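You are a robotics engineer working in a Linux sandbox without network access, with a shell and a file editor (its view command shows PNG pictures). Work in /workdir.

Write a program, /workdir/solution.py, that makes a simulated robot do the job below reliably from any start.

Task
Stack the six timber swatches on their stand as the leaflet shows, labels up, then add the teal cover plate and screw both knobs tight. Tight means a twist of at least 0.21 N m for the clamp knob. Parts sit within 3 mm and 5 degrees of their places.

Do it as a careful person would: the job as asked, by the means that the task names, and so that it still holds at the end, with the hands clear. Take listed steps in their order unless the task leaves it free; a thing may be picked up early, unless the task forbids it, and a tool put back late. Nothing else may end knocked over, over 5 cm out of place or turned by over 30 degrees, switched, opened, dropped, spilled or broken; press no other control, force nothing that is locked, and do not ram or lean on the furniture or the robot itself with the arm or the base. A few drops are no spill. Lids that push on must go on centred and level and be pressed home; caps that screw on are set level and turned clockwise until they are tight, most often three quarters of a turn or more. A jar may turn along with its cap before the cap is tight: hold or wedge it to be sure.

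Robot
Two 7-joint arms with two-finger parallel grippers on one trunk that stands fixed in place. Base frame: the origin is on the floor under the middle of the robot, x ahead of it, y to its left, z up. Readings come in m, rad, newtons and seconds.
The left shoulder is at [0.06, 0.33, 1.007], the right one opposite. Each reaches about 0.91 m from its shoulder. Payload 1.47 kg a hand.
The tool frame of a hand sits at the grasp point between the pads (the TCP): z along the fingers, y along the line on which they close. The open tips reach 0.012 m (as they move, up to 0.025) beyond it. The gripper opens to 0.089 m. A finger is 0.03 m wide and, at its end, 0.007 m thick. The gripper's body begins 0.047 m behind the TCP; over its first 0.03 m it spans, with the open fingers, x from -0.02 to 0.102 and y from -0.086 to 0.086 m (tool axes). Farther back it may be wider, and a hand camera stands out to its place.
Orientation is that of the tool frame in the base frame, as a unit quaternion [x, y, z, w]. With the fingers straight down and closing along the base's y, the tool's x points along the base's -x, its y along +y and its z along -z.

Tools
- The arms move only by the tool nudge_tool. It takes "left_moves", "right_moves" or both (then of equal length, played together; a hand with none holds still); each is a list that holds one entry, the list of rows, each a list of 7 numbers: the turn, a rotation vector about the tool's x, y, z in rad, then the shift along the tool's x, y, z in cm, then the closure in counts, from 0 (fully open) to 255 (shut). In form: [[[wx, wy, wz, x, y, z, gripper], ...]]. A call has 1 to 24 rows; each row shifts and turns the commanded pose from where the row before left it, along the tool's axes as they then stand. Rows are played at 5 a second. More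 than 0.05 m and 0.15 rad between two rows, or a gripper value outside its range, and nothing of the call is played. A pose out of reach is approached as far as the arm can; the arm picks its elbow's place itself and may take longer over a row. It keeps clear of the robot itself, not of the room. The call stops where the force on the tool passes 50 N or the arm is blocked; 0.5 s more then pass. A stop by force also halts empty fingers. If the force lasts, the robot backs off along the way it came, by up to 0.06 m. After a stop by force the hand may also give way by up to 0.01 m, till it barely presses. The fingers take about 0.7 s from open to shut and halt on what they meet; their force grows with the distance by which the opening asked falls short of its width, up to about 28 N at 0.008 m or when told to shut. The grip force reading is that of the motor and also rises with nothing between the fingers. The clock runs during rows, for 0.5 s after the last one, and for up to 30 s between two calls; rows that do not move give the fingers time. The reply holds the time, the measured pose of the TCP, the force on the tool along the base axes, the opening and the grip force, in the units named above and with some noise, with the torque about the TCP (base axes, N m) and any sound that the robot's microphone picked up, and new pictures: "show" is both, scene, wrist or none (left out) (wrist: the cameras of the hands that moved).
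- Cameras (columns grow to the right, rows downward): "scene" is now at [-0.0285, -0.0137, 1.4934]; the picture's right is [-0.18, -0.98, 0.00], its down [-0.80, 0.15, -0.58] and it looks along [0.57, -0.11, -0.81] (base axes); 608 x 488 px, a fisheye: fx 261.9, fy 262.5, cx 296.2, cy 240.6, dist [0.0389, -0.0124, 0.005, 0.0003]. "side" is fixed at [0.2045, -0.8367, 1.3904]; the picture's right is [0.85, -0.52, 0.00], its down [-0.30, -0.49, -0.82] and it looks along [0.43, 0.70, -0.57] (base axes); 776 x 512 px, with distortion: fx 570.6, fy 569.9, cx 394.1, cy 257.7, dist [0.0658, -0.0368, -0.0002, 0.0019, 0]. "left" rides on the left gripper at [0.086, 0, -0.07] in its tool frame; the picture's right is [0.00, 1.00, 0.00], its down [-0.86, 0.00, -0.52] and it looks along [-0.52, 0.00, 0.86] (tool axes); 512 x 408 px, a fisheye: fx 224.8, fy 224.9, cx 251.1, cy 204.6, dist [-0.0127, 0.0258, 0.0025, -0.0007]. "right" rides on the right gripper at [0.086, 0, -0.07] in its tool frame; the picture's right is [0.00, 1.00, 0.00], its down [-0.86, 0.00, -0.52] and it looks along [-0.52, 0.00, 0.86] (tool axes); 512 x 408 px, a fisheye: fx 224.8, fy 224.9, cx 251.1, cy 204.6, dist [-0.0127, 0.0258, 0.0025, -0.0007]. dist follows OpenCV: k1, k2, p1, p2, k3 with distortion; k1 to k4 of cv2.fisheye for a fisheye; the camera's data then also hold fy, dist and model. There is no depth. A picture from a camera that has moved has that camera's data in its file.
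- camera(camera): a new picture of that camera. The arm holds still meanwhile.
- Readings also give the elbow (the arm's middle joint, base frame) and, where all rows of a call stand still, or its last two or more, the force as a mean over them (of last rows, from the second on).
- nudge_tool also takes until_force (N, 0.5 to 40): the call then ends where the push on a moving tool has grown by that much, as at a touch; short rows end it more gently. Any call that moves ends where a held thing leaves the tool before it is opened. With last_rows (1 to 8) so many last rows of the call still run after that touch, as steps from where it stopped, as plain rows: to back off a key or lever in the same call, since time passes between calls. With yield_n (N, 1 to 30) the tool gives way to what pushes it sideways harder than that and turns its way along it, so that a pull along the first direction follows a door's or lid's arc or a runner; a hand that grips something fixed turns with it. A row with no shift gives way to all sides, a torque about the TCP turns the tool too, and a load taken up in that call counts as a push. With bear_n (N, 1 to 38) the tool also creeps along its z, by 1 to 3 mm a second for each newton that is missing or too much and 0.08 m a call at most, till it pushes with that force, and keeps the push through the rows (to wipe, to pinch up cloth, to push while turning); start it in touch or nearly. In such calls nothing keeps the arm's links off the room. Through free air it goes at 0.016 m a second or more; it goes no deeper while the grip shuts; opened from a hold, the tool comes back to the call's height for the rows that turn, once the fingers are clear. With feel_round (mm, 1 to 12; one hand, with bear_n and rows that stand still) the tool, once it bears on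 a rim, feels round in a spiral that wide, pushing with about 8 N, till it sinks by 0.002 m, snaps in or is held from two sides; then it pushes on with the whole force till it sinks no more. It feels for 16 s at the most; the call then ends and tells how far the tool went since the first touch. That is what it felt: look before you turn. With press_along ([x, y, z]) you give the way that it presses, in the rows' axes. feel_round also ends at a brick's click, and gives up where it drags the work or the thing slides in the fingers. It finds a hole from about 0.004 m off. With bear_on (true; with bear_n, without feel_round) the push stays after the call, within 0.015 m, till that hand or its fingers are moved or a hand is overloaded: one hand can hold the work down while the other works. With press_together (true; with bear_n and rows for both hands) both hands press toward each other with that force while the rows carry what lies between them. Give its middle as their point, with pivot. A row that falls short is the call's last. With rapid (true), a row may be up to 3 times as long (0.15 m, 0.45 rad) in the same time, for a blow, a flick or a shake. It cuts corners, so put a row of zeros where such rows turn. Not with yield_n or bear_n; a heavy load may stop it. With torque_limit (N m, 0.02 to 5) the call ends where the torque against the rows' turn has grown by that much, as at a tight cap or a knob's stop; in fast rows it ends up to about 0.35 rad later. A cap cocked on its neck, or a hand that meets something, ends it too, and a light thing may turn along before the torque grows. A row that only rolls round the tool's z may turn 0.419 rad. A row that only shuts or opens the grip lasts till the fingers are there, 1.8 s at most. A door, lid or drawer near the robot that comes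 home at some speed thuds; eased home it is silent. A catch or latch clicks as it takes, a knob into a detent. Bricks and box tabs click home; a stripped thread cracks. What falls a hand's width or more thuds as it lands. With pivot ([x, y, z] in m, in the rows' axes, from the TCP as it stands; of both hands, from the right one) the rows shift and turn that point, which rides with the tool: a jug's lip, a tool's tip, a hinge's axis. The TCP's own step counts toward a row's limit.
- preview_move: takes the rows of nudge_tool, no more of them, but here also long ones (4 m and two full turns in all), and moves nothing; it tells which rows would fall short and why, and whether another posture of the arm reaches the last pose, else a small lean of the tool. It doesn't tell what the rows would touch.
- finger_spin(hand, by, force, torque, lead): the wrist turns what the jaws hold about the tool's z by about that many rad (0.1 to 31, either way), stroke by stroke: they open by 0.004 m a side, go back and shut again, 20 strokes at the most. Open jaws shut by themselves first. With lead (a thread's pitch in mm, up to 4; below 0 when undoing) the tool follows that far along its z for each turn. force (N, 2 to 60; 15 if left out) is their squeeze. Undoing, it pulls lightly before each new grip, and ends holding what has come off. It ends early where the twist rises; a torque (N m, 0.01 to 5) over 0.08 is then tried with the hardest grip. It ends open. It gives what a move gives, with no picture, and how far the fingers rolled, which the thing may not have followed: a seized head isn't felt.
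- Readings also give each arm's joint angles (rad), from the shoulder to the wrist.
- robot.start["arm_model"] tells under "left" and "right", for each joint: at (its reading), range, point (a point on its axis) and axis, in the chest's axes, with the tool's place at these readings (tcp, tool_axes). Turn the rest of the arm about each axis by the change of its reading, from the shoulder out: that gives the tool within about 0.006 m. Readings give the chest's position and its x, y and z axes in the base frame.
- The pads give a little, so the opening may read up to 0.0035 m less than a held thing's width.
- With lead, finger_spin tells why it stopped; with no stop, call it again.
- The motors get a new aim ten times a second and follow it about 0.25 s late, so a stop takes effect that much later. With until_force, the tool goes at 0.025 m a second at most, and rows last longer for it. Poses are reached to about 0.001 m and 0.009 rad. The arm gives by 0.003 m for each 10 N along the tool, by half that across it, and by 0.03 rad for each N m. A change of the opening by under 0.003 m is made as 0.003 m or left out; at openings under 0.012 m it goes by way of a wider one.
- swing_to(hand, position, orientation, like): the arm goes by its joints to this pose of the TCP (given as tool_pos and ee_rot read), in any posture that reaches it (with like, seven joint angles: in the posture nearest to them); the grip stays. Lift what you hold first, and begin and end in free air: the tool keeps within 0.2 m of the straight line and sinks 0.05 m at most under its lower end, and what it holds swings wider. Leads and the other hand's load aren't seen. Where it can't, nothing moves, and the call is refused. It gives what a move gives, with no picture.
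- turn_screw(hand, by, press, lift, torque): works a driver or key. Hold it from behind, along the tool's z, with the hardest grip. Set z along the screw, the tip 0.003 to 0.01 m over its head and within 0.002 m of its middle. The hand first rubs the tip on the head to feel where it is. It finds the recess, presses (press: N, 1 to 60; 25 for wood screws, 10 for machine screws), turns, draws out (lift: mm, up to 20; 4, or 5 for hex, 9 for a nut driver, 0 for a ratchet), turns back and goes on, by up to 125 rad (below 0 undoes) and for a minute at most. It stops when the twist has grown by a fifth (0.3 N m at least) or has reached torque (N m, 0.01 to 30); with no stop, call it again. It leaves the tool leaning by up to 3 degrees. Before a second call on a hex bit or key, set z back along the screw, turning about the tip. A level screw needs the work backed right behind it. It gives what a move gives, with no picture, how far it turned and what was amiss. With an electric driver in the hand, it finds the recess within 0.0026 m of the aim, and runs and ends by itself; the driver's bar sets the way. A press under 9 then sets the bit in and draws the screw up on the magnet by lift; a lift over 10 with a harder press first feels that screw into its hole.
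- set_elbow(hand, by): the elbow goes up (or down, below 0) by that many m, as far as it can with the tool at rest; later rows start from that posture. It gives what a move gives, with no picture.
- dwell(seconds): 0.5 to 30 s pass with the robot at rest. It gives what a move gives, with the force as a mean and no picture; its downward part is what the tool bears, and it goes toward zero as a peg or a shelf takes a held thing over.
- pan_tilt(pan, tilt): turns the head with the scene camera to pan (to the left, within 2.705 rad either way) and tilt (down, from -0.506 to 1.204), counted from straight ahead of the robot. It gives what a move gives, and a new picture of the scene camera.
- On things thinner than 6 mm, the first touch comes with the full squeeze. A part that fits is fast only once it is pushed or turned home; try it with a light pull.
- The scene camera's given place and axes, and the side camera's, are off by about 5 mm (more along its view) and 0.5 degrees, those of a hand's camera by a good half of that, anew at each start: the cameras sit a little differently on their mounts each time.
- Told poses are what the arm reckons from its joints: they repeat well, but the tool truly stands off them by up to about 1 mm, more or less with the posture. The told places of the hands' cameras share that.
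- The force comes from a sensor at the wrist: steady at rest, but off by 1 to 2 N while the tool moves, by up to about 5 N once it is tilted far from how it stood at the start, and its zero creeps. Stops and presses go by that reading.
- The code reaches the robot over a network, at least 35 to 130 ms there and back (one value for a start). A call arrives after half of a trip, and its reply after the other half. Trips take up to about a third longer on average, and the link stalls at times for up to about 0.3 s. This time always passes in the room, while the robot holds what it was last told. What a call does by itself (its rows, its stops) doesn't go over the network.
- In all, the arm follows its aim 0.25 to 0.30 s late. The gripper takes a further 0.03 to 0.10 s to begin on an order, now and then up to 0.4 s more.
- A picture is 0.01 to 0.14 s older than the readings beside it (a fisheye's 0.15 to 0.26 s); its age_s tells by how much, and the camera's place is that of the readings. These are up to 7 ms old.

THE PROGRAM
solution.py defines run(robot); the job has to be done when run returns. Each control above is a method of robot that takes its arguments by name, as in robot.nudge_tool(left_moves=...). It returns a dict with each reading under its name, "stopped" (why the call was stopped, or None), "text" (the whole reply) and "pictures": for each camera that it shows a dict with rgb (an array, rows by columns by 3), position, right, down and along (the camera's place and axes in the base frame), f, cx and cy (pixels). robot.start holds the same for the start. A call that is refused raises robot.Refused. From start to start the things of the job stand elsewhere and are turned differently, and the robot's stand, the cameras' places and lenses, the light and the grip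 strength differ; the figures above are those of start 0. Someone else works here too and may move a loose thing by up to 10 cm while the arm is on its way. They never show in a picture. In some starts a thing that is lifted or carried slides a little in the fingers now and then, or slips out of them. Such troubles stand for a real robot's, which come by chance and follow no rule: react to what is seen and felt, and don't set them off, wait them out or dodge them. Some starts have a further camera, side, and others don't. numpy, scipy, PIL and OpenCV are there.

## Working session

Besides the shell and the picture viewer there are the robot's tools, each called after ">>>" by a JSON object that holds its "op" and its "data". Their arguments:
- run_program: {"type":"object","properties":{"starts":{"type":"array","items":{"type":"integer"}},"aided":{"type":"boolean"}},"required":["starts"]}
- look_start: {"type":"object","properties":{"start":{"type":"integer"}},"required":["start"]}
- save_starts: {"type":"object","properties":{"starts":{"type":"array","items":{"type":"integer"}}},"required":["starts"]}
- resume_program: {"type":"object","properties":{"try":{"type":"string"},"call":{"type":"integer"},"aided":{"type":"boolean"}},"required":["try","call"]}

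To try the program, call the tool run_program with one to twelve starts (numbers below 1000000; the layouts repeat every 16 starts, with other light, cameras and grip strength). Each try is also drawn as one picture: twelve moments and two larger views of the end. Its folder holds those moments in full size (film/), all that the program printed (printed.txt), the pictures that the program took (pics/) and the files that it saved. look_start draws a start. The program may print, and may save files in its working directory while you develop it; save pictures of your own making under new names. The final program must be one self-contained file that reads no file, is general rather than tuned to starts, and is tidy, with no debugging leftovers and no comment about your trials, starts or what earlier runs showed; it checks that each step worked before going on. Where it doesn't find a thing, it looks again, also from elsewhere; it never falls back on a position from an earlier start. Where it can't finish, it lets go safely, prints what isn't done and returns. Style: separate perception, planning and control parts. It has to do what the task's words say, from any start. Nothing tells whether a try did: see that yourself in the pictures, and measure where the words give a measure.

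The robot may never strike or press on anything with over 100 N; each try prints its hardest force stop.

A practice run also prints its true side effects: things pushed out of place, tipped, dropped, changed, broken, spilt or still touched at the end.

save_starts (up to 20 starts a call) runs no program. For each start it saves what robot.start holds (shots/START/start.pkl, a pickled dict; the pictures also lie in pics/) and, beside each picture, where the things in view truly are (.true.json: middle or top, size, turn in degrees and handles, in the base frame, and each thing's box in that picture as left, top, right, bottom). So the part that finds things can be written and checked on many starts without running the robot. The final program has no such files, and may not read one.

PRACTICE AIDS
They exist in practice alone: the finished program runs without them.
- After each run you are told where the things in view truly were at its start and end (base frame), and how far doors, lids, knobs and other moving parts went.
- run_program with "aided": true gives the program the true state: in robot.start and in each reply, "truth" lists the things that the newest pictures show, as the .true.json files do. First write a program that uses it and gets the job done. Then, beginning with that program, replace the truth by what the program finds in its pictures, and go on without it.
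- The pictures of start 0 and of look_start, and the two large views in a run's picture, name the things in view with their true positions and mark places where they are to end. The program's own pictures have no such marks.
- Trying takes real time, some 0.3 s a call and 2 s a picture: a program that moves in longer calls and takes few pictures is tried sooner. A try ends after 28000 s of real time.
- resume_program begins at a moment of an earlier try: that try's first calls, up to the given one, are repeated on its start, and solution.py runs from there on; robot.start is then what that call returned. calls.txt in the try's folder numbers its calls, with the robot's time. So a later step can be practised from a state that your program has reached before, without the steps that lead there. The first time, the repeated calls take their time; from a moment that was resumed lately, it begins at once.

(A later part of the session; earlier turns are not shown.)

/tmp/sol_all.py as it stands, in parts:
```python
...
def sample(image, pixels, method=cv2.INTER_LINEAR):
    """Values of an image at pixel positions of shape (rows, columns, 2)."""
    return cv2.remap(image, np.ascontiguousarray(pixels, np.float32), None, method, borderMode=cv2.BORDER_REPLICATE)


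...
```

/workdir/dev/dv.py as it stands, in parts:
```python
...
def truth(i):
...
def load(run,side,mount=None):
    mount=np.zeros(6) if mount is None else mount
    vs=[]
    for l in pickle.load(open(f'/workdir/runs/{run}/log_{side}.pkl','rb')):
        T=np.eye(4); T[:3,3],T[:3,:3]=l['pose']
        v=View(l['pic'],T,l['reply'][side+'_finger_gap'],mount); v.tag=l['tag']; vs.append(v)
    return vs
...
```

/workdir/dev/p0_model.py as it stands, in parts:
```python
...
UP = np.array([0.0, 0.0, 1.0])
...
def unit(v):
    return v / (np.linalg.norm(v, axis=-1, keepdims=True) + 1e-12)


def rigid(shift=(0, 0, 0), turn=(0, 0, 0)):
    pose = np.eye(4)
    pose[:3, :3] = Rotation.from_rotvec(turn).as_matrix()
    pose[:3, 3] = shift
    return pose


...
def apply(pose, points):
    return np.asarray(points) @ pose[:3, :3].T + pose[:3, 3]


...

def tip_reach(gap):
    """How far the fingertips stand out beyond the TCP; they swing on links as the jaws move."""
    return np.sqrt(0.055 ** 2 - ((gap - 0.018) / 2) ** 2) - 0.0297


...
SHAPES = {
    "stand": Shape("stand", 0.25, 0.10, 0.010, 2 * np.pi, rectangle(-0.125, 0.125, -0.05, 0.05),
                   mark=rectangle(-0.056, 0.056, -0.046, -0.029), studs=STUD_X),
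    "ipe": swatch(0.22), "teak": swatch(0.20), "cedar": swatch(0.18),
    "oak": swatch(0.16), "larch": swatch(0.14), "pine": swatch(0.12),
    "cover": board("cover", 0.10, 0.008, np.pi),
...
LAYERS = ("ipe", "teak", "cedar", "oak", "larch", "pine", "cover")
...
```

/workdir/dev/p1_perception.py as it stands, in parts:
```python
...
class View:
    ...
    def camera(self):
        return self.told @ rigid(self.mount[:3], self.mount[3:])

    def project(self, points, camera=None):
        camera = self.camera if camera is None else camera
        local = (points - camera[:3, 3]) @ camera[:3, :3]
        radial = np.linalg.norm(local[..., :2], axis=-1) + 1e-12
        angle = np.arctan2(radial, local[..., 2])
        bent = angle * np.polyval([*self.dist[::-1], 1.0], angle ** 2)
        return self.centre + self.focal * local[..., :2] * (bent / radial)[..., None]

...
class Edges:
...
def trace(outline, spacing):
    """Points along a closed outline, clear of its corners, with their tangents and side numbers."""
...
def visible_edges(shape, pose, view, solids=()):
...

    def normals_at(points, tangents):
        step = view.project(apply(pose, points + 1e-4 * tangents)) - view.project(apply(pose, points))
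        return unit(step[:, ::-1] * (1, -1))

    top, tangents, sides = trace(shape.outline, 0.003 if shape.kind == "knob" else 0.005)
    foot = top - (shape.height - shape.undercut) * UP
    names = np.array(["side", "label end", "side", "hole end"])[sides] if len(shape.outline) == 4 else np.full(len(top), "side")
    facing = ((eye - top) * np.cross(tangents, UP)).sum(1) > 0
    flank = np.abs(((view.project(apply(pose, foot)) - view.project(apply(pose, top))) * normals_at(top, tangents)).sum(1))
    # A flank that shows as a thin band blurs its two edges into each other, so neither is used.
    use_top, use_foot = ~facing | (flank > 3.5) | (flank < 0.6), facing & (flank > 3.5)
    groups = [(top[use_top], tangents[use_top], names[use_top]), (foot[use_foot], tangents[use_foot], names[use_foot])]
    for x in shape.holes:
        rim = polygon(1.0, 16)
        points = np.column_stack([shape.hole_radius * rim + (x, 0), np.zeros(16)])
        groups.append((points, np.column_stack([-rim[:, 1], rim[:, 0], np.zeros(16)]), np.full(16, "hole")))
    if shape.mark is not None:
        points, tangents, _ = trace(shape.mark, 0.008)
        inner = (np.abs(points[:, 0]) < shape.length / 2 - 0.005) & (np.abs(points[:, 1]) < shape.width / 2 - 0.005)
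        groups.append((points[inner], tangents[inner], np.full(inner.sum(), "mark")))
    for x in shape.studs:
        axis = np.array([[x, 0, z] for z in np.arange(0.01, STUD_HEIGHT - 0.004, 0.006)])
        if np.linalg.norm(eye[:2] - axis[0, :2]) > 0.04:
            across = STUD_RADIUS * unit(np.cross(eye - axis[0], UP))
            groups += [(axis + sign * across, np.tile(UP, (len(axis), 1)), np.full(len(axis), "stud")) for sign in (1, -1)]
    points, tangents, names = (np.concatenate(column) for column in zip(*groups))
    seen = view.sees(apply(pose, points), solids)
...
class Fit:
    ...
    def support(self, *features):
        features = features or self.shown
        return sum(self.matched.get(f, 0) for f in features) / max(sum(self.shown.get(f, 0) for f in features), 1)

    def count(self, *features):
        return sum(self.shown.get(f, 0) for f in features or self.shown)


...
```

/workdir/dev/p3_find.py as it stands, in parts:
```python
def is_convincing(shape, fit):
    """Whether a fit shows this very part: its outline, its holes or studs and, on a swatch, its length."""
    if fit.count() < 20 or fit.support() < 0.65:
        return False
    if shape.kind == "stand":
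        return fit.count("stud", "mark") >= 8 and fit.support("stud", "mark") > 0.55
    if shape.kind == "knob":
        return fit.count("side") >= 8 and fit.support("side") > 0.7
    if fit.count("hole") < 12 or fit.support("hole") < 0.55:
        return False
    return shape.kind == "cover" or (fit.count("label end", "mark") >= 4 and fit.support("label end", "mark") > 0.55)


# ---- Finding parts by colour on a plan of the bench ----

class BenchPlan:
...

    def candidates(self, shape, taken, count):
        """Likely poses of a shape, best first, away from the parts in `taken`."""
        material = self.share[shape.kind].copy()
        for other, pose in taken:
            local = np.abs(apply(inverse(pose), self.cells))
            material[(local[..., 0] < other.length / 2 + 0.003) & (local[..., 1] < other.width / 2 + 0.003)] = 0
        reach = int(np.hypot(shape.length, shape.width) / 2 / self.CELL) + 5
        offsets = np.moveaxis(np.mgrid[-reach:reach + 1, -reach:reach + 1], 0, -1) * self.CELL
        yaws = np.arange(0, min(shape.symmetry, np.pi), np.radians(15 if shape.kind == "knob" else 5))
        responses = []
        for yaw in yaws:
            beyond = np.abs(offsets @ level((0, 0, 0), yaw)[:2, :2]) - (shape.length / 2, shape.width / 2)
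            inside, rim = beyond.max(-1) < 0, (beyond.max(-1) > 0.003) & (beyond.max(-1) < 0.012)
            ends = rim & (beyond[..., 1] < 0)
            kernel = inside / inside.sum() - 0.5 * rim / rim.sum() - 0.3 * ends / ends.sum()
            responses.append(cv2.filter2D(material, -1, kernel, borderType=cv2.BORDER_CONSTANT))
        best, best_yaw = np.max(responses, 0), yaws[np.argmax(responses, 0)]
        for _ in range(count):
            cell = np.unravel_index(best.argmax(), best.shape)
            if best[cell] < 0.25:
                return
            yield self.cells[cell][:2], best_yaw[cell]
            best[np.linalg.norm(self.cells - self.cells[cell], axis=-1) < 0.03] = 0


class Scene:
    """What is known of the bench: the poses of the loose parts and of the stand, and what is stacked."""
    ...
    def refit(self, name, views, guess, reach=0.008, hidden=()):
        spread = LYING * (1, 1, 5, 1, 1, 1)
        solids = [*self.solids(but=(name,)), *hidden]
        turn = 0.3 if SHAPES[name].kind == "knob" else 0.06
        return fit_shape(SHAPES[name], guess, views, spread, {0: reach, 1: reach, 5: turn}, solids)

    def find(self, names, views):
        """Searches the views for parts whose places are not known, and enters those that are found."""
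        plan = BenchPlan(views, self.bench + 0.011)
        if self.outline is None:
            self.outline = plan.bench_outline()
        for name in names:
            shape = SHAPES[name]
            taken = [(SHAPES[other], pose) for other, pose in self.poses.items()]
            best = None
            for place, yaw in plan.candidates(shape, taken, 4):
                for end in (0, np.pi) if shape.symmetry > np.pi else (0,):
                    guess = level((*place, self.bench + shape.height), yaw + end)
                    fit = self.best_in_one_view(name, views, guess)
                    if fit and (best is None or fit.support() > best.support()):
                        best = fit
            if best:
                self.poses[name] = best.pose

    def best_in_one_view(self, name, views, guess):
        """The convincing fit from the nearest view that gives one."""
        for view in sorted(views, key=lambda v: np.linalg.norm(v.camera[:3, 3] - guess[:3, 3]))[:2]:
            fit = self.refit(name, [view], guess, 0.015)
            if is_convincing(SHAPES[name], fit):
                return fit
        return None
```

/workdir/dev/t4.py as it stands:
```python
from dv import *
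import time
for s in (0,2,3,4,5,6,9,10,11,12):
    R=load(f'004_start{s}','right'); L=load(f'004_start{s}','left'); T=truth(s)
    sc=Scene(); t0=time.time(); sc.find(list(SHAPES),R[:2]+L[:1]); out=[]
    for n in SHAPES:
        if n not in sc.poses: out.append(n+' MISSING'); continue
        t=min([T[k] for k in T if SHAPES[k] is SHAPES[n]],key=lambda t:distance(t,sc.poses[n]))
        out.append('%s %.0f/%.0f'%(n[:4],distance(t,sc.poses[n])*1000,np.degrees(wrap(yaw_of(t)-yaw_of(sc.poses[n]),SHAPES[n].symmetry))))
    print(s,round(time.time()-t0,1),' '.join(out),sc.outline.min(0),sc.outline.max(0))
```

```bash
cd /workdir/dev && python3 - <<'EOF'
s=open('p1_perception.py').read()
old=s[s.index("    facing = ((eye - top)"):s.index("    groups = [(top[use_top]")]
new='''    facing = ((eye - top) * np.cross(tangents, UP)).sum(1) > 0

    def pixels_from_top(points):
        apart = view.project(apply(pose, points)) - view.project(apply(pose, top))
        return np.abs((apart * normals_at(top, tangents)).sum(1))

    # Two edges that lie close in the picture blur into each other, so neither is used.
    flank = pixels_from_top(foot)
    use_top, use_foot = ~facing | (flank > 3.5) | (flank < 0.6), facing & (flank > 3.5)
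    if shape.kind == "swatch":
        use_top &= (names != "label end") | (pixels_from_top(top - (shape.length / 2 - shape.mark[1, 0], 0, 0)) > 4.5)
'''
s=s.replace(old,new).replace("trace(shape.mark, 0.008)","trace(shape.mark, 0.005)")
open('p1_perception.py','w').write(s)
s=open('p3_find.py').read()
s=s.replace('''(fit.count("label end", "mark") >= 4 and fit.support("label end", "mark") > 0.55)''','''(fit.count("mark") >= 5 and fit.support("mark") > 0.7)''')
s=s.replace('''def candidates(self, shape, taken, count):
        """Likely poses of a shape, best first, away from the parts in `taken`."""
        material = self.share[shape.kind].copy()''','''def candidates(self, shape, outline, taken, count):
        """Likely poses of a shape on the bench top, best first, away from the parts in `taken`."""
        material = self.share[shape.kind] * (depth_inside(outline, self.cells) > -0.03)''')
s=s.replace("plan.candidates(shape, taken, 4)","plan.candidates(shape, self.outline, taken, 4)")
open('p3_find.py','w').write(s)
s=open('p0_model.py').read()
s=s.replace('''def tip_reach(gap):''','''def depth_inside(outline, points):
    """How far points lie inside a convex, anticlockwise outline."""
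    inward = unit(np.roll(outline, -1, 0) - outline)[:, ::-1] * (-1, 1)
    return (points[..., :2] @ inward.T - (outline * inward).sum(1)).min(-1)


def tip_reach(gap):''')
open('p0_model.py','w').write(s)
EOF
python3 t4.py | cut -c1-130; cat > t5.py <<'EOF'
from dv import *
def show(f): return {k:(int(f.shown[k]),round(float(f.support(k)),2)) for k in map(str,f.shown)}
# wrong-identity and reversed hypotheses must never convince
bad=0;tot=0;miss=0;good=0
for s in (0,2,3,4,5,6,9,10,11,12):
    R=load(f'004_start{s}','right'); L=load(f'004_start{s}','left'); T=truth(s); sc=Scene()
    for n in LAYERS[:6]:
        for v in sorted(R+L,key=lambda v: np.linalg.norm(v.camera[:3,3]-T[n][:3,3]))[:3]:
            for m in LAYERS[:6]:
                for flip in (0,1):
                    for end in (-1,1):
                        g=T[n]@rigid((end*(SHAPES[n].length-SHAPES[m].length)/2,0,0),(0,0,flip*np.pi))
                        f=sc.refit(m,[v],g,.015); c=is_convincing(SHAPES[m],f)
                        if m==n and not flip: good+=1; miss+=not c
                        else:
                            tot+=1
                            if c: bad+=1; print(s,n,m,flip,end,show(f))
print(bad,tot,miss,good)
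EOF
python3 t5.py | tail -12
```

```text
0 4.0 stan 4/-0 ipe 4/0 teak 4/0 ceda 4/-0 oak 4/1 larc 5/0 pine 4/-0 cove 4/0 first knob MISSING second knob MISSING [ 0.509 -0.6
2 3.9 stan 2/-0 ipe 2/0 teak 4/-0 ceda 1/-0 oak 5/0 larc 6/0 pine MISSING cove 3/1 first knob MISSING second knob MISSING [ 0.515 
3 3.9 stan 1/0 ipe 1/0 teak 1/-0 ceda 2/-0 oak 2/-0 larc 1/0 pine 1/-0 cove 1/-0 firs 1/-15 second knob MISSING [ 0.515 -0.7  ] [0
4 3.9 stan 1/0 ipe 1/0 teak 1/-0 ceda 1/0 oak 2/-0 larc 2/-0 pine 1/-0 cove 1/-0 first knob MISSING second knob MISSING [ 0.515 -0
5 3.9 stan 3/-0 ipe 4/-1 teak 1/0 ceda 4/-1 oak 1/-0 larc 2/0 pine 3/-0 cove 3/-0 first knob MISSING second knob MISSING [ 0.515 -
6 3.8 stan 2/0 ipe 1/0 teak 2/0 ceda 2/0 oak 3/-0 larc 2/-0 pine 2/-0 cove 2/-1 first knob MISSING second knob MISSING [ 0.515 -0.
9 3.7 stan 1/-1 ipe 1/0 teak 6/0 ceda 1/0 oak 6/-0 larc 5/-0 pine 2/-0 cove 1/0 first knob MISSING second knob MISSING [ 0.515 -0.
10 3.7 stan 1/-1 ipe 1/-0 teak 3/-0 ceda 3/-0 oak 5/-0 larc 4/-0 pine 2/-0 cove 2/-0 first knob MISSING second knob MISSING [ 0.51
11 3.8 stan 5/0 ipe 4/0 teak 1/-0 ceda 3/0 oak 1/0 larc 1/-0 pine 4/-0 cove 4/-0 first knob MISSING second knob MISSING [ 0.512 -0
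12 3.8 stan 2/-0 ipe 2/0 teak 3/0 ceda 1/0 oak 3/-0 larc 3/-0 pine 1/-0 cove 2/0 first knob MISSING second knob MISSING [ 0.512 -0
3 pine cedar 0 1 {'hole': (16, 1.0), 'mark': (11, 0.72), 'side': (66, 0.69)}
4 cedar pine 0 1 {'hole': (32, 0.61), 'mark': (11, 1.0), 'side': (24, 1.0)}
5 oak ipe 0 1 {'hole end': (8, 0.38), 'hole': (16, 1.0), 'mark': (11, 0.75), 'side': (121, 0.82)}
5 pine cedar 0 1 {'hole': (16, 1.0), 'mark': (11, 0.73), 'side': (69, 0.7)}
6 pine cedar 0 1 {'hole': (16, 1.0), 'mark': (11, 0.91), 'side': (15, 1.0)}
11 teak ipe 0 -1 {'hole end': (10, 1.0), 'hole': (32, 0.78), 'mark': (9, 0.78), 'side': (6, 1.0)}
11 pine ipe 0 -1 {'hole': (32, 1.0), 'mark': (11, 0.73), 'side': (43, 0.58)}
11 pine teak 0 1 {'hole': (16, 0.66), 'mark': (11, 0.91), 'side': (22, 1.0)}
11 pine cedar 0 1 {'hole end': (2, 0.0), 'hole': (23, 0.7), 'mark': (11, 0.82), 'side': (23, 1.0)}
12 cedar pine 0 1 {'hole': (32, 0.56), 'mark': (11, 0.73), 'side': (48, 0.88)}
12 pine cedar 0 1 {'hole': (16, 1.0), 'mark': (11, 0.82), 'side': (87, 0.84)}
14 3960 144 360
```

```bash
cd /workdir/dev && python3 - <<'EOF'
s=open('p3_find.py').read()
old=s[:s.index("# ---- Finding parts")]
new='''def shows_label(shape, pose, view):
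    """Whether a swatch is white where its label belongs and brown just before it."""
    def blueness(x):
        points = np.array([[[x + dx, y, 0.0] for y in np.linspace(-0.015, 0.015, 11)] for dx in (-0.002, 0, 0.002)])
        colour = sample(view.rgb, view.project(apply(pose, points))).mean((0, 1)) + 6
        return np.log(colour[2] / colour[0])

    return blueness(shape.mark[:, 0].mean()) - blueness(shape.mark[0, 0] - 0.009) > 0.15


def is_convincing(shape, fit, view):
    """Whether a fit shows this very part: its outline, its holes or studs and, on a swatch, its length."""
    if fit.count() < 20 or fit.support() < 0.65:
        return False
    if shape.kind == "stand":
        return fit.count("stud", "mark") >= 8 and fit.support("stud", "mark") > 0.55
    if shape.kind == "knob":
        return fit.count("side") >= 8 and fit.support("side") > 0.7
    if fit.count("hole") < 24 or fit.support("hole") < 0.68:
        return False
    return shape.kind == "cover" or (fit.count("mark") >= 5 and fit.support("mark") > 0.6
                                     and shows_label(shape, fit.pose, view))


'''
s=s.replace(old,new).replace("is_convincing(SHAPES[name], fit):","is_convincing(SHAPES[name], fit, view):")
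s=s.replace("material = self.share[shape.kind] * (depth_inside(outline, self.cells) > -0.03)","material = self.share[shape.kind].copy()")
s=s.replace("best, best_yaw = np.max(responses, 0), yaws","best, best_yaw = np.max(responses, 0) * (depth_inside(outline, self.cells) > 0), yaws")
open('p3_find.py','w').write(s)
EOF
sed -i 's/c=is_convincing(SHAPES\[m\],f)/c=is_convincing(SHAPES[m],f,v)/' t5.py; python3 t4.py | cut -c1-130; python3 t5.py | tail -5; python3 -c "
from dv import *
R=load('004_start2','right'); T=truth(2); sc=Scene()
for v in R[:2]:
    f=sc.refit('pine',[v],T['pine'],.015); print({k:(int(f.shown[k]),round(float(f.support(k)),2)) for k in map(str,f.shown)})
"
```

```text
0 3.6 stan 4/-0 ipe 4/0 teak 4/0 ceda 791/-35 oak MISSING larc 5/0 pine 4/-0 cove 4/0 firs 4/-13 seco 4/-20 [ 0.509 -0.697] [0.962
2 4.0 stan 2/-0 ipe 2/0 teak 4/-0 ceda 1/-0 oak 5/0 larc 6/0 pine 4/-0 cove 3/1 firs 2/18 seco 2/-3 [ 0.515 -0.697] [0.962 0.491]
3 4.1 stan 1/0 ipe 1/0 teak 1/-0 ceda 2/-0 oak 2/-0 larc 1/0 pine 1/-0 cove 1/-0 firs 1/-17 seco 1/-15 [ 0.515 -0.7  ] [0.965 0.47
4 4.1 stan 1/0 ipe 1/0 teak 1/-0 ceda 1/0 oak 2/-0 larc 2/-0 pine 1/-0 cove 1/-0 firs 1/11 seco 2/20 [ 0.515 -0.697] [0.962 0.482]
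5 4.2 stan 3/-0 ipe 4/-1 teak 1/0 ceda 4/-1 oak 1/-0 larc 2/0 pine 3/-0 cove 3/-0 firs 4/-4 seco 4/22 [ 0.515 -0.697] [0.965 0.479
6 4.3 stan 2/0 ipe 1/0 teak 2/0 ceda 2/0 oak 3/-0 larc 2/-0 pine 2/-0 cove 2/-1 firs 2/-17 seco 2/-11 [ 0.515 -0.703] [0.965 0.473
9 4.3 stan 1/-1 ipe 1/0 teak 6/0 ceda 1/0 oak 6/-0 larc 5/-0 pine 2/-0 cove 1/0 firs 0/-22 seco 1/17 [ 0.515 -0.697] [0.968 0.476]
10 4.3 stan 1/-1 ipe 1/-0 teak 3/-0 ceda 3/-0 oak 5/-0 larc 4/-0 pine 2/-0 cove 2/-0 firs 1/-18 seco 1/18 [ 0.512 -0.697] [0.965 0
11 4.2 stan 5/0 ipe 4/0 teak 1/-0 ceda 3/0 oak 1/0 larc 1/-0 pine 4/-0 cove 4/-0 firs 5/-20 seco 6/-4 [ 0.512 -0.7  ] [0.968 0.482
12 4.2 stan 2/-0 ipe 2/0 teak 3/0 ceda 1/0 oak 3/-0 larc 3/-0 pine 1/-0 cove 2/0 firs 1/-19 seco 2/8 [ 0.512 -0.7  ] [0.965 0.476]
11 teak ipe 0 -1 {'mark': (9, 0.78), 'side': (6, 1.0), 'hole': (32, 0.78), 'hole end': (10, 1.0)}
11 oak cedar 0 -1 {'mark': (11, 0.64), 'side': (93, 0.9), 'hole': (32, 1.0)}
11 oak pine 1 -1 {'mark': (11, 0.66), 'side': (24, 0.83), 'hole': (32, 1.0), 'hole end': (10, 0.0)}
12 cedar pine 1 -1 {'mark': (11, 0.64), 'side': (48, 0.8), 'hole': (32, 1.0), 'hole end': (10, 0.0)}
17 3960 148 360
{'hole end': (10, 0.9), 'hole': (32, 0.97), 'mark': (11, 0.64), 'side': (24, 1.0)}
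{'hole end': (10, 1.0), 'hole': (32, 1.0), 'mark': (11, 0.55), 'side': (24, 1.0)}
```

```bash
cd /workdir; ls; ls dev; cat dev/p0_model.py; cat dev/p1_perception.py
```

```text
dev
pics
runs
shots
solution.py
start0
cam0.py
dv.py
e1.py
e2.py
e3.py
kin.py
p0_model.py
p1_perception.py
p2_calib.py
p3_find.py
t1.py
t2.py
t3.py
t3g.py
t4.py
t5.py
xlib.py
"""Stacks six timber swatches and a cover plate on their stand and screws both knobs tight.

The leaflet's order is longest swatch first, with the labelled ends stepping back like a stair.
The studs lie beyond the reach of an upright hand, so the stand is drawn closer, the stack is
built by the right hand (the left one passes parts over), and the stand is slid back again.

Sections: geometry, perception, planning, control, the job.
"""
from dataclasses import dataclass

import cv2
import numpy as np
from scipy.spatial.transform import Rotation

# ======================================================================================
# Geometry. Metres and radians; poses are 4x4 matrices in the base frame. A part's frame
# sits in the middle of its top face, z up, x towards its label end.
# ======================================================================================

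UP = np.array([0.0, 0.0, 1.0])
BENCH_HEIGHT = 0.74            # usual bench height; the seed for the measured one
HOLE_INSET, HOLE_PITCH, HOLE_RADIUS = 0.022, 0.056, 0.0047
STUD_X = (-0.090, -0.034)      # along the stand
STUD_RADIUS, STUD_HEIGHT = 0.0039, 0.096
FULL_GAP = 0.0888


def wrap(angle, period=2 * np.pi):
    return (angle + period / 2) % period - period / 2


def unit(v):
    return v / (np.linalg.norm(v, axis=-1, keepdims=True) + 1e-12)


def rigid(shift=(0, 0, 0), turn=(0, 0, 0)):
    pose = np.eye(4)
    pose[:3, :3] = Rotation.from_rotvec(turn).as_matrix()
    pose[:3, 3] = shift
    return pose


def level(position, yaw):
    return rigid(position, (0, 0, yaw))


def hand_pose(position, yaw, lean=0.0):
    """Fingers down, camera towards `yaw`; `lean` swings the fingertips towards the camera side."""
    return level(position, yaw) @ rigid(turn=(np.pi, 0, 0)) @ rigid(turn=(0, lean, 0))


def shifted(pose, offset):
    return rigid(offset) @ pose


def apply(pose, points):
    return np.asarray(points) @ pose[:3, :3].T + pose[:3, 3]


def inverse(pose):
    return np.linalg.inv(pose)


def yaw_of(pose):
    return np.arctan2(pose[1, 0], pose[0, 0])


def tilt_of(pose):
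    return np.arccos(np.clip(abs(pose[2, 2]), 0, 1))


def turn_between(a, b):
    return Rotation.from_matrix(a[:3, :3].T @ b[:3, :3]).as_rotvec()


def distance(a, b):
    """Distance between two poses over the bench."""
    return np.linalg.norm(a[:2, 3] - b[:2, 3])


def rectangle(x0, x1, y0, y1):
    return np.array([[x0, y0], [x1, y0], [x1, y1], [x0, y1]])


def polygon(radius, corners, phase=0.0):
    angles = phase + 2 * np.pi * np.arange(corners) / corners
    return radius * np.stack([np.cos(angles), np.sin(angles)], 1)


def depth_inside(outline, points):
    """How far points lie inside a convex, anticlockwise outline."""
    inward = unit(np.roll(outline, -1, 0) - outline)[:, ::-1] * (-1, 1)
    return (points[..., :2] @ inward.T - (outline * inward).sum(1)).min(-1)


def tip_reach(gap):
    """How far the fingertips stand out beyond the TCP; they swing on links as the jaws move."""
    return np.sqrt(0.055 ** 2 - ((gap - 0.018) / 2) ** 2) - 0.0297


@dataclass(eq=False)
class Shape:
    """An upright prism with holes, a printed mark and studs on its top face."""
    kind: str
    length: float
    width: float
    height: float
    symmetry: float                # smallest turn that maps it onto itself
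    outline: np.ndarray
    holes: tuple = ()
    hole_radius: float = HOLE_RADIUS
    mark: np.ndarray = None
    studs: tuple = ()
    undercut: float = 0.0          # the flanks end this far above the foot


def board(kind, length, height, symmetry, mark=None):
    first = HOLE_INSET - length / 2
    return Shape(kind, length, 0.05, height, symmetry, rectangle(-length / 2, length / 2, -0.025, 0.025),
                 holes=(first, first + HOLE_PITCH), mark=mark)


def swatch(length):
    return board("swatch", length, 0.012, 2 * np.pi, rectangle(length / 2 - 0.016, length / 2 - 0.003, -0.019, 0.019))


KNOB = Shape("knob", 0.0285, 0.0285, 0.0165, np.pi / 4, polygon(0.0153, 8, np.pi / 8),
             holes=(0.0,), hole_radius=0.0043, undercut=0.0012)
SHAPES = {
    "stand": Shape("stand", 0.25, 0.10, 0.010, 2 * np.pi, rectangle(-0.125, 0.125, -0.05, 0.05),
                   mark=rectangle(-0.056, 0.056, -0.046, -0.029), studs=STUD_X),
    "ipe": swatch(0.22), "teak": swatch(0.20), "cedar": swatch(0.18),
    "oak": swatch(0.16), "larch": swatch(0.14), "pine": swatch(0.12),
    "cover": board("cover", 0.10, 0.008, np.pi),
    "first knob": KNOB, "second knob": KNOB,
}
LAYERS = ("ipe", "teak", "cedar", "oak", "larch", "pine", "cover")
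KNOBS = ("first knob", "second knob")


def seat(name):
    """Where a part belongs, in the stand's frame."""
    if name in KNOBS:
        return rigid((STUD_X[KNOBS.index(name)], 0, seat("cover")[2, 3] + KNOB.height))
    top = sum(SHAPES[layer].height for layer in LAYERS[:LAYERS.index(name) + 1])
    return rigid((STUD_X[0] - SHAPES[name].holes[0], 0, top))


# ======================================================================================
# Perception
# ======================================================================================

GAMMA = 2.2


def ramp(x, zero, one):
    return np.clip((x - zero) / (one - zero), 0, 1)


def sample(image, pixels, method=cv2.INTER_LINEAR):
    """Values of an image at pixel positions of shape (rows, columns, 2)."""
    return cv2.remap(image, np.ascontiguousarray(pixels, np.float32), None, method, borderMode=cv2.BORDER_REPLICATE)


def solid(shape, pose):
    """A part as a box that can hide things: pose, lower corner, upper corner."""
    half = np.array([shape.length / 2, shape.width / 2, 0.0]) + 0.002
    return pose, -half - shape.height * UP, half


class View:
    """One picture of a hand camera. `mount` is the hand's shared correction of the camera's told place."""

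    def __init__(self, picture, tool, gap, mount):
        self.rgb = picture["rgb"].astype(np.float32)
        self.light = (self.rgb / 255) ** GAMMA     # the lens blurs light, so edges are located in linear light
        self.focal = np.array([picture["f"], picture["fy"]])
        self.centre = np.array([picture["cx"], picture["cy"]])
        self.dist = np.asarray(picture["dist"])
        self.told = np.eye(4)
        self.told[:3] = np.column_stack([picture[k] for k in ("right", "down", "along", "position")])
        self.tool, self.gap, self.mount = tool, gap, mount
        smooth = cv2.GaussianBlur(self.rgb, (0, 0), 0.9)
        scale = 8 * (smooth.mean(2, keepdims=True) + 30)
        dx, dy = cv2.Sobel(smooth, -1, 1, 0) / scale, cv2.Sobel(smooth, -1, 0, 1) / scale
        self.tensor = np.stack([(dx * dx).mean(2), (dx * dy).mean(2), (dy * dy).mean(2)], -1)

    @property
    def camera(self):
        return self.told @ rigid(self.mount[:3], self.mount[3:])

    def project(self, points, camera=None):
        camera = self.camera if camera is None else camera
        local = (points - camera[:3, 3]) @ camera[:3, :3]
        radial = np.linalg.norm(local[..., :2], axis=-1) + 1e-12
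        angle = np.arctan2(radial, local[..., 2])
        bent = angle * np.polyval([*self.dist[::-1], 1.0], angle ** 2)
        return self.centre + self.focal * local[..., :2] * (bent / radial)[..., None]

    def hand_solids(self):
        half, tip = self.gap / 2, tip_reach(self.gap)
        solids = [(self.tool, np.array([-0.03, -0.06, -0.07]), np.array([0.036, 0.06, -0.045]))]
        for pose in (self.tool, self.tool @ rigid(turn=(0, 0, np.pi))):
            solids.append((pose, np.array([-0.018, half - 0.002, tip - 0.06]), np.array([0.018, half + 0.014, tip + 0.002])))
            solids.append((pose, np.array([-0.02, min(half, 0.02) - 0.004, -0.07]), np.array([0.02, half + 0.035, tip - 0.038])))
        return solids

    def sees(self, points, solids=()):
        """Which points lie in the picture, hidden neither by the hand nor by the given boxes."""
        pixels = self.project(points)
        size = np.array(self.rgb.shape[1::-1])
        seen = np.all((pixels > 5) & (pixels < size - 6), axis=-1)
        seen &= np.linalg.norm((pixels - self.centre) / self.focal, axis=-1) < 1.08
        for pose, low, high in [*self.hand_solids(), *solids]:
            back = inverse(pose)
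            eye = apply(back, self.camera[:3, 3])
            ray = apply(back, points) - eye + 1e-12
            a, b = (low - eye) / ray, (high - eye) / ray
            enter, leave = np.minimum(a, b).max(-1), np.maximum(a, b).min(-1)
            seen &= ~((enter < leave) & (enter < 1) & (leave > 0))
        return seen

    def contrast(self, pixels, normals):
        """Relative change of colour per pixel across the given directions."""
        t = sample(self.tensor, pixels)
        nx, ny = normals[..., 0], normals[..., 1]
        return np.sqrt(np.maximum(t[..., 0] * nx * nx + 2 * t[..., 1] * nx * ny + t[..., 2] * ny * ny, 0))

    def edge_offsets(self, pixels, normals, span):
        """Sub-pixel offset along each normal to the edge within `span` pixels, and that edge's contrast."""
        steps = np.arange(-span - 3, span + 3.01, 0.5)
        line = pixels[:, None] + steps[None, :, None] * normals[:, None]
        along = normals[:, None, ::-1] * (1, -1)
        profile = sum(sample(self.light, line + k * along, cv2.INTER_CUBIC) for k in (-1, 0, 1)) / 3
        taps = np.arange(-5, 6) * 0.5
        kernel = taps * np.exp(-0.5 * (taps / 0.7) ** 2)
        slope = cv2.filter2D(profile, -1, kernel[None] / (kernel @ taps))[:, 5:-5]
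        strength = np.sqrt((slope ** 2).mean(2))
        before, here, after = strength[:, :-2], strength[:, 1:-1], strength[:, 2:]
        offsets = steps[6:-6]
        peaks = np.where((here >= before) & (here > after), here * np.exp(-0.5 * (offsets / span) ** 2), 0)
        best = (np.arange(len(pixels)), peaks.argmax(1))
        fine = 0.25 * (after[best] - before[best]) / np.maximum(2 * here[best] - before[best] - after[best], 1e-9)
        mean = np.maximum(profile.mean((1, 2)), 1e-4)
        contrast = (peaks[best] > 0) * here[best] / (GAMMA * mean * (1 + 30 / (255 * mean ** (1 / GAMMA))))
        return offsets[best[1]] + np.clip(fine, -0.25, 0.25), contrast


# ---- Edge models and their fit to pictures ----

@dataclass
class Edges:
    """Points on those edges of a part that one view shows, in the part's frame."""
    view: View
    points: np.ndarray
    normals: np.ndarray            # in the picture
    feature: np.ndarray
    found: np.ndarray = None       # pixels where the picture has the edge
    weight: np.ndarray = None

    def pixels(self, pose, camera=None):
        return self.view.project(apply(pose, self.points), camera)

    def measure(self, pose, span):
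        pixels = self.pixels(pose)
        offsets, contrast = self.view.edge_offsets(pixels, self.normals, span)
        self.found = pixels + offsets[:, None] * self.normals
        self.weight = ramp(contrast, 0.012, 0.06)

    def misses(self, pose, camera=None):
        return ((self.pixels(pose, camera) - self.found) * self.normals).sum(1)


def trace(outline, spacing):
    """Points along a closed outline, clear of its corners, with their tangents and side numbers."""
    points, tangents, sides = [], [], []
    for side, (a, b) in enumerate(zip(outline, np.roll(outline, -1, 0))):
        count = max(1, int(np.linalg.norm(b - a) / spacing))
        for share in (np.arange(count) + 1) / (count + 1):
            points.append([*(a + share * (b - a)), 0.0])
            tangents.append([*unit(b - a), 0.0])
            sides.append(side)
    return np.array(points), np.array(tangents), np.array(sides)


def visible_edges(shape, pose, view, solids=()):
    eye = apply(inverse(pose), view.camera[:3, 3])

    def normals_at(points, tangents):
        step = view.project(apply(pose, points + 1e-4 * tangents)) - view.project(apply(pose, points))
        return unit(step[:, ::-1] * (1, -1))

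    top, tangents, sides = trace(shape.outline, 0.003 if shape.kind == "knob" else 0.005)
    foot = top - (shape.height - shape.undercut) * UP
    names = np.array(["side", "label end", "side", "hole end"])[sides] if len(shape.outline) == 4 else np.full(len(top), "side")
    facing = ((eye - top) * np.cross(tangents, UP)).sum(1) > 0

    def pixels_from_top(points):
        apart = view.project(apply(pose, points)) - view.project(apply(pose, top))
        return np.abs((apart * normals_at(top, tangents)).sum(1))

    # Two edges that lie close in the picture blur into each other, so neither is used.
    flank = pixels_from_top(foot)
    use_top, use_foot = ~facing | (flank > 3.5) | (flank < 0.6), facing & (flank > 3.5)
    if shape.kind == "swatch":
        use_top &= (names != "label end") | (pixels_from_top(top - (shape.length / 2 - shape.mark[1, 0], 0, 0)) > 4.5)
    groups = [(top[use_top], tangents[use_top], names[use_top]), (foot[use_foot], tangents[use_foot], names[use_foot])]
    for x in shape.holes:
        rim = polygon(1.0, 16)
        points = np.column_stack([shape.hole_radius * rim + (x, 0), np.zeros(16)])
        groups.append((points, np.column_stack([-rim[:, 1], rim[:, 0], np.zeros(16)]), np.full(16, "hole")))
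    if shape.mark is not None:
        points, tangents, _ = trace(shape.mark, 0.005)
        inner = (np.abs(points[:, 0]) < shape.length / 2 - 0.005) & (np.abs(points[:, 1]) < shape.width / 2 - 0.005)
        groups.append((points[inner], tangents[inner], np.full(inner.sum(), "mark")))
    for x in shape.studs:
        axis = np.array([[x, 0, z] for z in np.arange(0.01, STUD_HEIGHT - 0.004, 0.006)])
        if np.linalg.norm(eye[:2] - axis[0, :2]) > 0.04:
            across = STUD_RADIUS * unit(np.cross(eye - axis[0], UP))
            groups += [(axis + sign * across, np.tile(UP, (len(axis), 1)), np.full(len(axis), "stud")) for sign in (1, -1)]
    points, tangents, names = (np.concatenate(column) for column in zip(*groups))
    seen = view.sees(apply(pose, points), solids)
    return Edges(view, points[seen], normals_at(points, tangents)[seen], names[seen])


def robust_step(residuals, count, weights, spread, offset):
    """One Gauss-Newton step on edge misses in pixels, with a Gaussian prior of the given spread."""
    base = residuals(np.zeros(count))
    jacobian = np.stack([(residuals(1e-5 * axis) - base) / 1e-5 for axis in np.eye(count)], 1)
    step = np.zeros(count)
    for softness in (6.0, 2.0, 0.8, 0.4, 0.4):
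        w = weights / (1 + ((base + jacobian @ step) / softness) ** 2) / 0.5 ** 2
        system = jacobian.T @ (jacobian * w[:, None]) + np.diag(spread ** -2.0)
        step = -np.linalg.solve(system, jacobian.T @ (w * base) + offset / spread ** 2)
    return step


@dataclass
class Fit:
    pose: np.ndarray
    shown: dict                    # per feature: how many of its points the views show
    matched: dict                  # and how many of these lie on an edge in the picture

    def support(self, *features):
        features = features or self.shown
        return sum(self.matched.get(f, 0) for f in features) / max(sum(self.shown.get(f, 0) for f in features), 1)

    def count(self, *features):
        return sum(self.shown.get(f, 0) for f in features or self.shown)


# How far a part may be from its guess: shift along and turn about its own x, y, z.
LYING = np.array([0.01, 0.01, 0.0003, 0.001, 0.001, 0.1])
FALLEN = np.array([0.01, 0.01, 0.01, 0.1, 0.1, 0.1])
HELD = np.array([0.01, 0.001, 0.003, 0.004, 0.05, 0.01])


def search_pose(edge_sets, pose, ranges):
    """The pose on a grid about the guess whose edges meet most contrast. `ranges`: axis -> half width."""
    axes = list(ranges)
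    rates = [[(e.pixels(pose @ rigid(*np.split(1e-4 * np.eye(6)[axis], 2))) - e.pixels(pose)) / 1e-4 for axis in axes]
             for e in edge_sets]
    ticks = []
    for i, axis in enumerate(axes):
        speed = max(np.percentile(np.linalg.norm(rate[i], axis=1), 80) for rate in rates)
        ticks.append(np.linspace(-1, 1, 2 * int(np.clip(ranges[axis] * speed / 1.3, 1, 12)) + 1) * ranges[axis])
    grid = np.stack(np.meshgrid(*ticks), -1).reshape(-1, len(axes))
    score = 0
    for edges, rate in zip(edge_sets, rates):
        pixels = edges.pixels(pose) + np.tensordot(grid, np.array(rate), 1)
        score = score + np.tanh(edges.view.contrast(pixels, edges.normals) / 0.08).sum(1)
    step = np.zeros(6)
    step[axes] = grid[score.argmax()]
    return pose @ rigid(step[:3], step[3:])


def fit_shape(shape, guess, views, spread=LYING, search=None, solids=()):
    """Fits a part's edges to the pictures, starting from a guessed pose."""
    def edges_at(pose):
        return [e for e in (visible_edges(shape, pose, view, solids) for view in views) if len(e.points) >= 6]

    pose, edge_sets = guess, edges_at(guess)
    if search and edge_sets:
        pose = search_pose(edge_sets, pose, search)
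    for span in (2.5, 2.0, 1.5):
        edge_sets = edges_at(pose)
        if not edge_sets:
            return Fit(guess, {}, {})
        for edges in edge_sets:
            edges.measure(pose, span)
        offset = np.concatenate([(inverse(guess) @ pose)[:3, 3], turn_between(guess, pose)])
        step = robust_step(lambda d: np.concatenate([e.misses(pose @ rigid(d[:3], d[3:])) for e in edge_sets]),
                           6, np.concatenate([e.weight for e in edge_sets]), spread, offset)
        pose = pose @ rigid(step[:3], step[3:])
    features = np.concatenate([e.feature for e in edge_sets])
    matched = np.concatenate([(np.abs(e.misses(pose)) < 0.9) * np.minimum(2 * e.weight, 1) for e in edge_sets])
    return Fit(pose, {f: (features == f).sum() for f in set(features)},
               {f: matched[features == f].sum() for f in set(features)})
```

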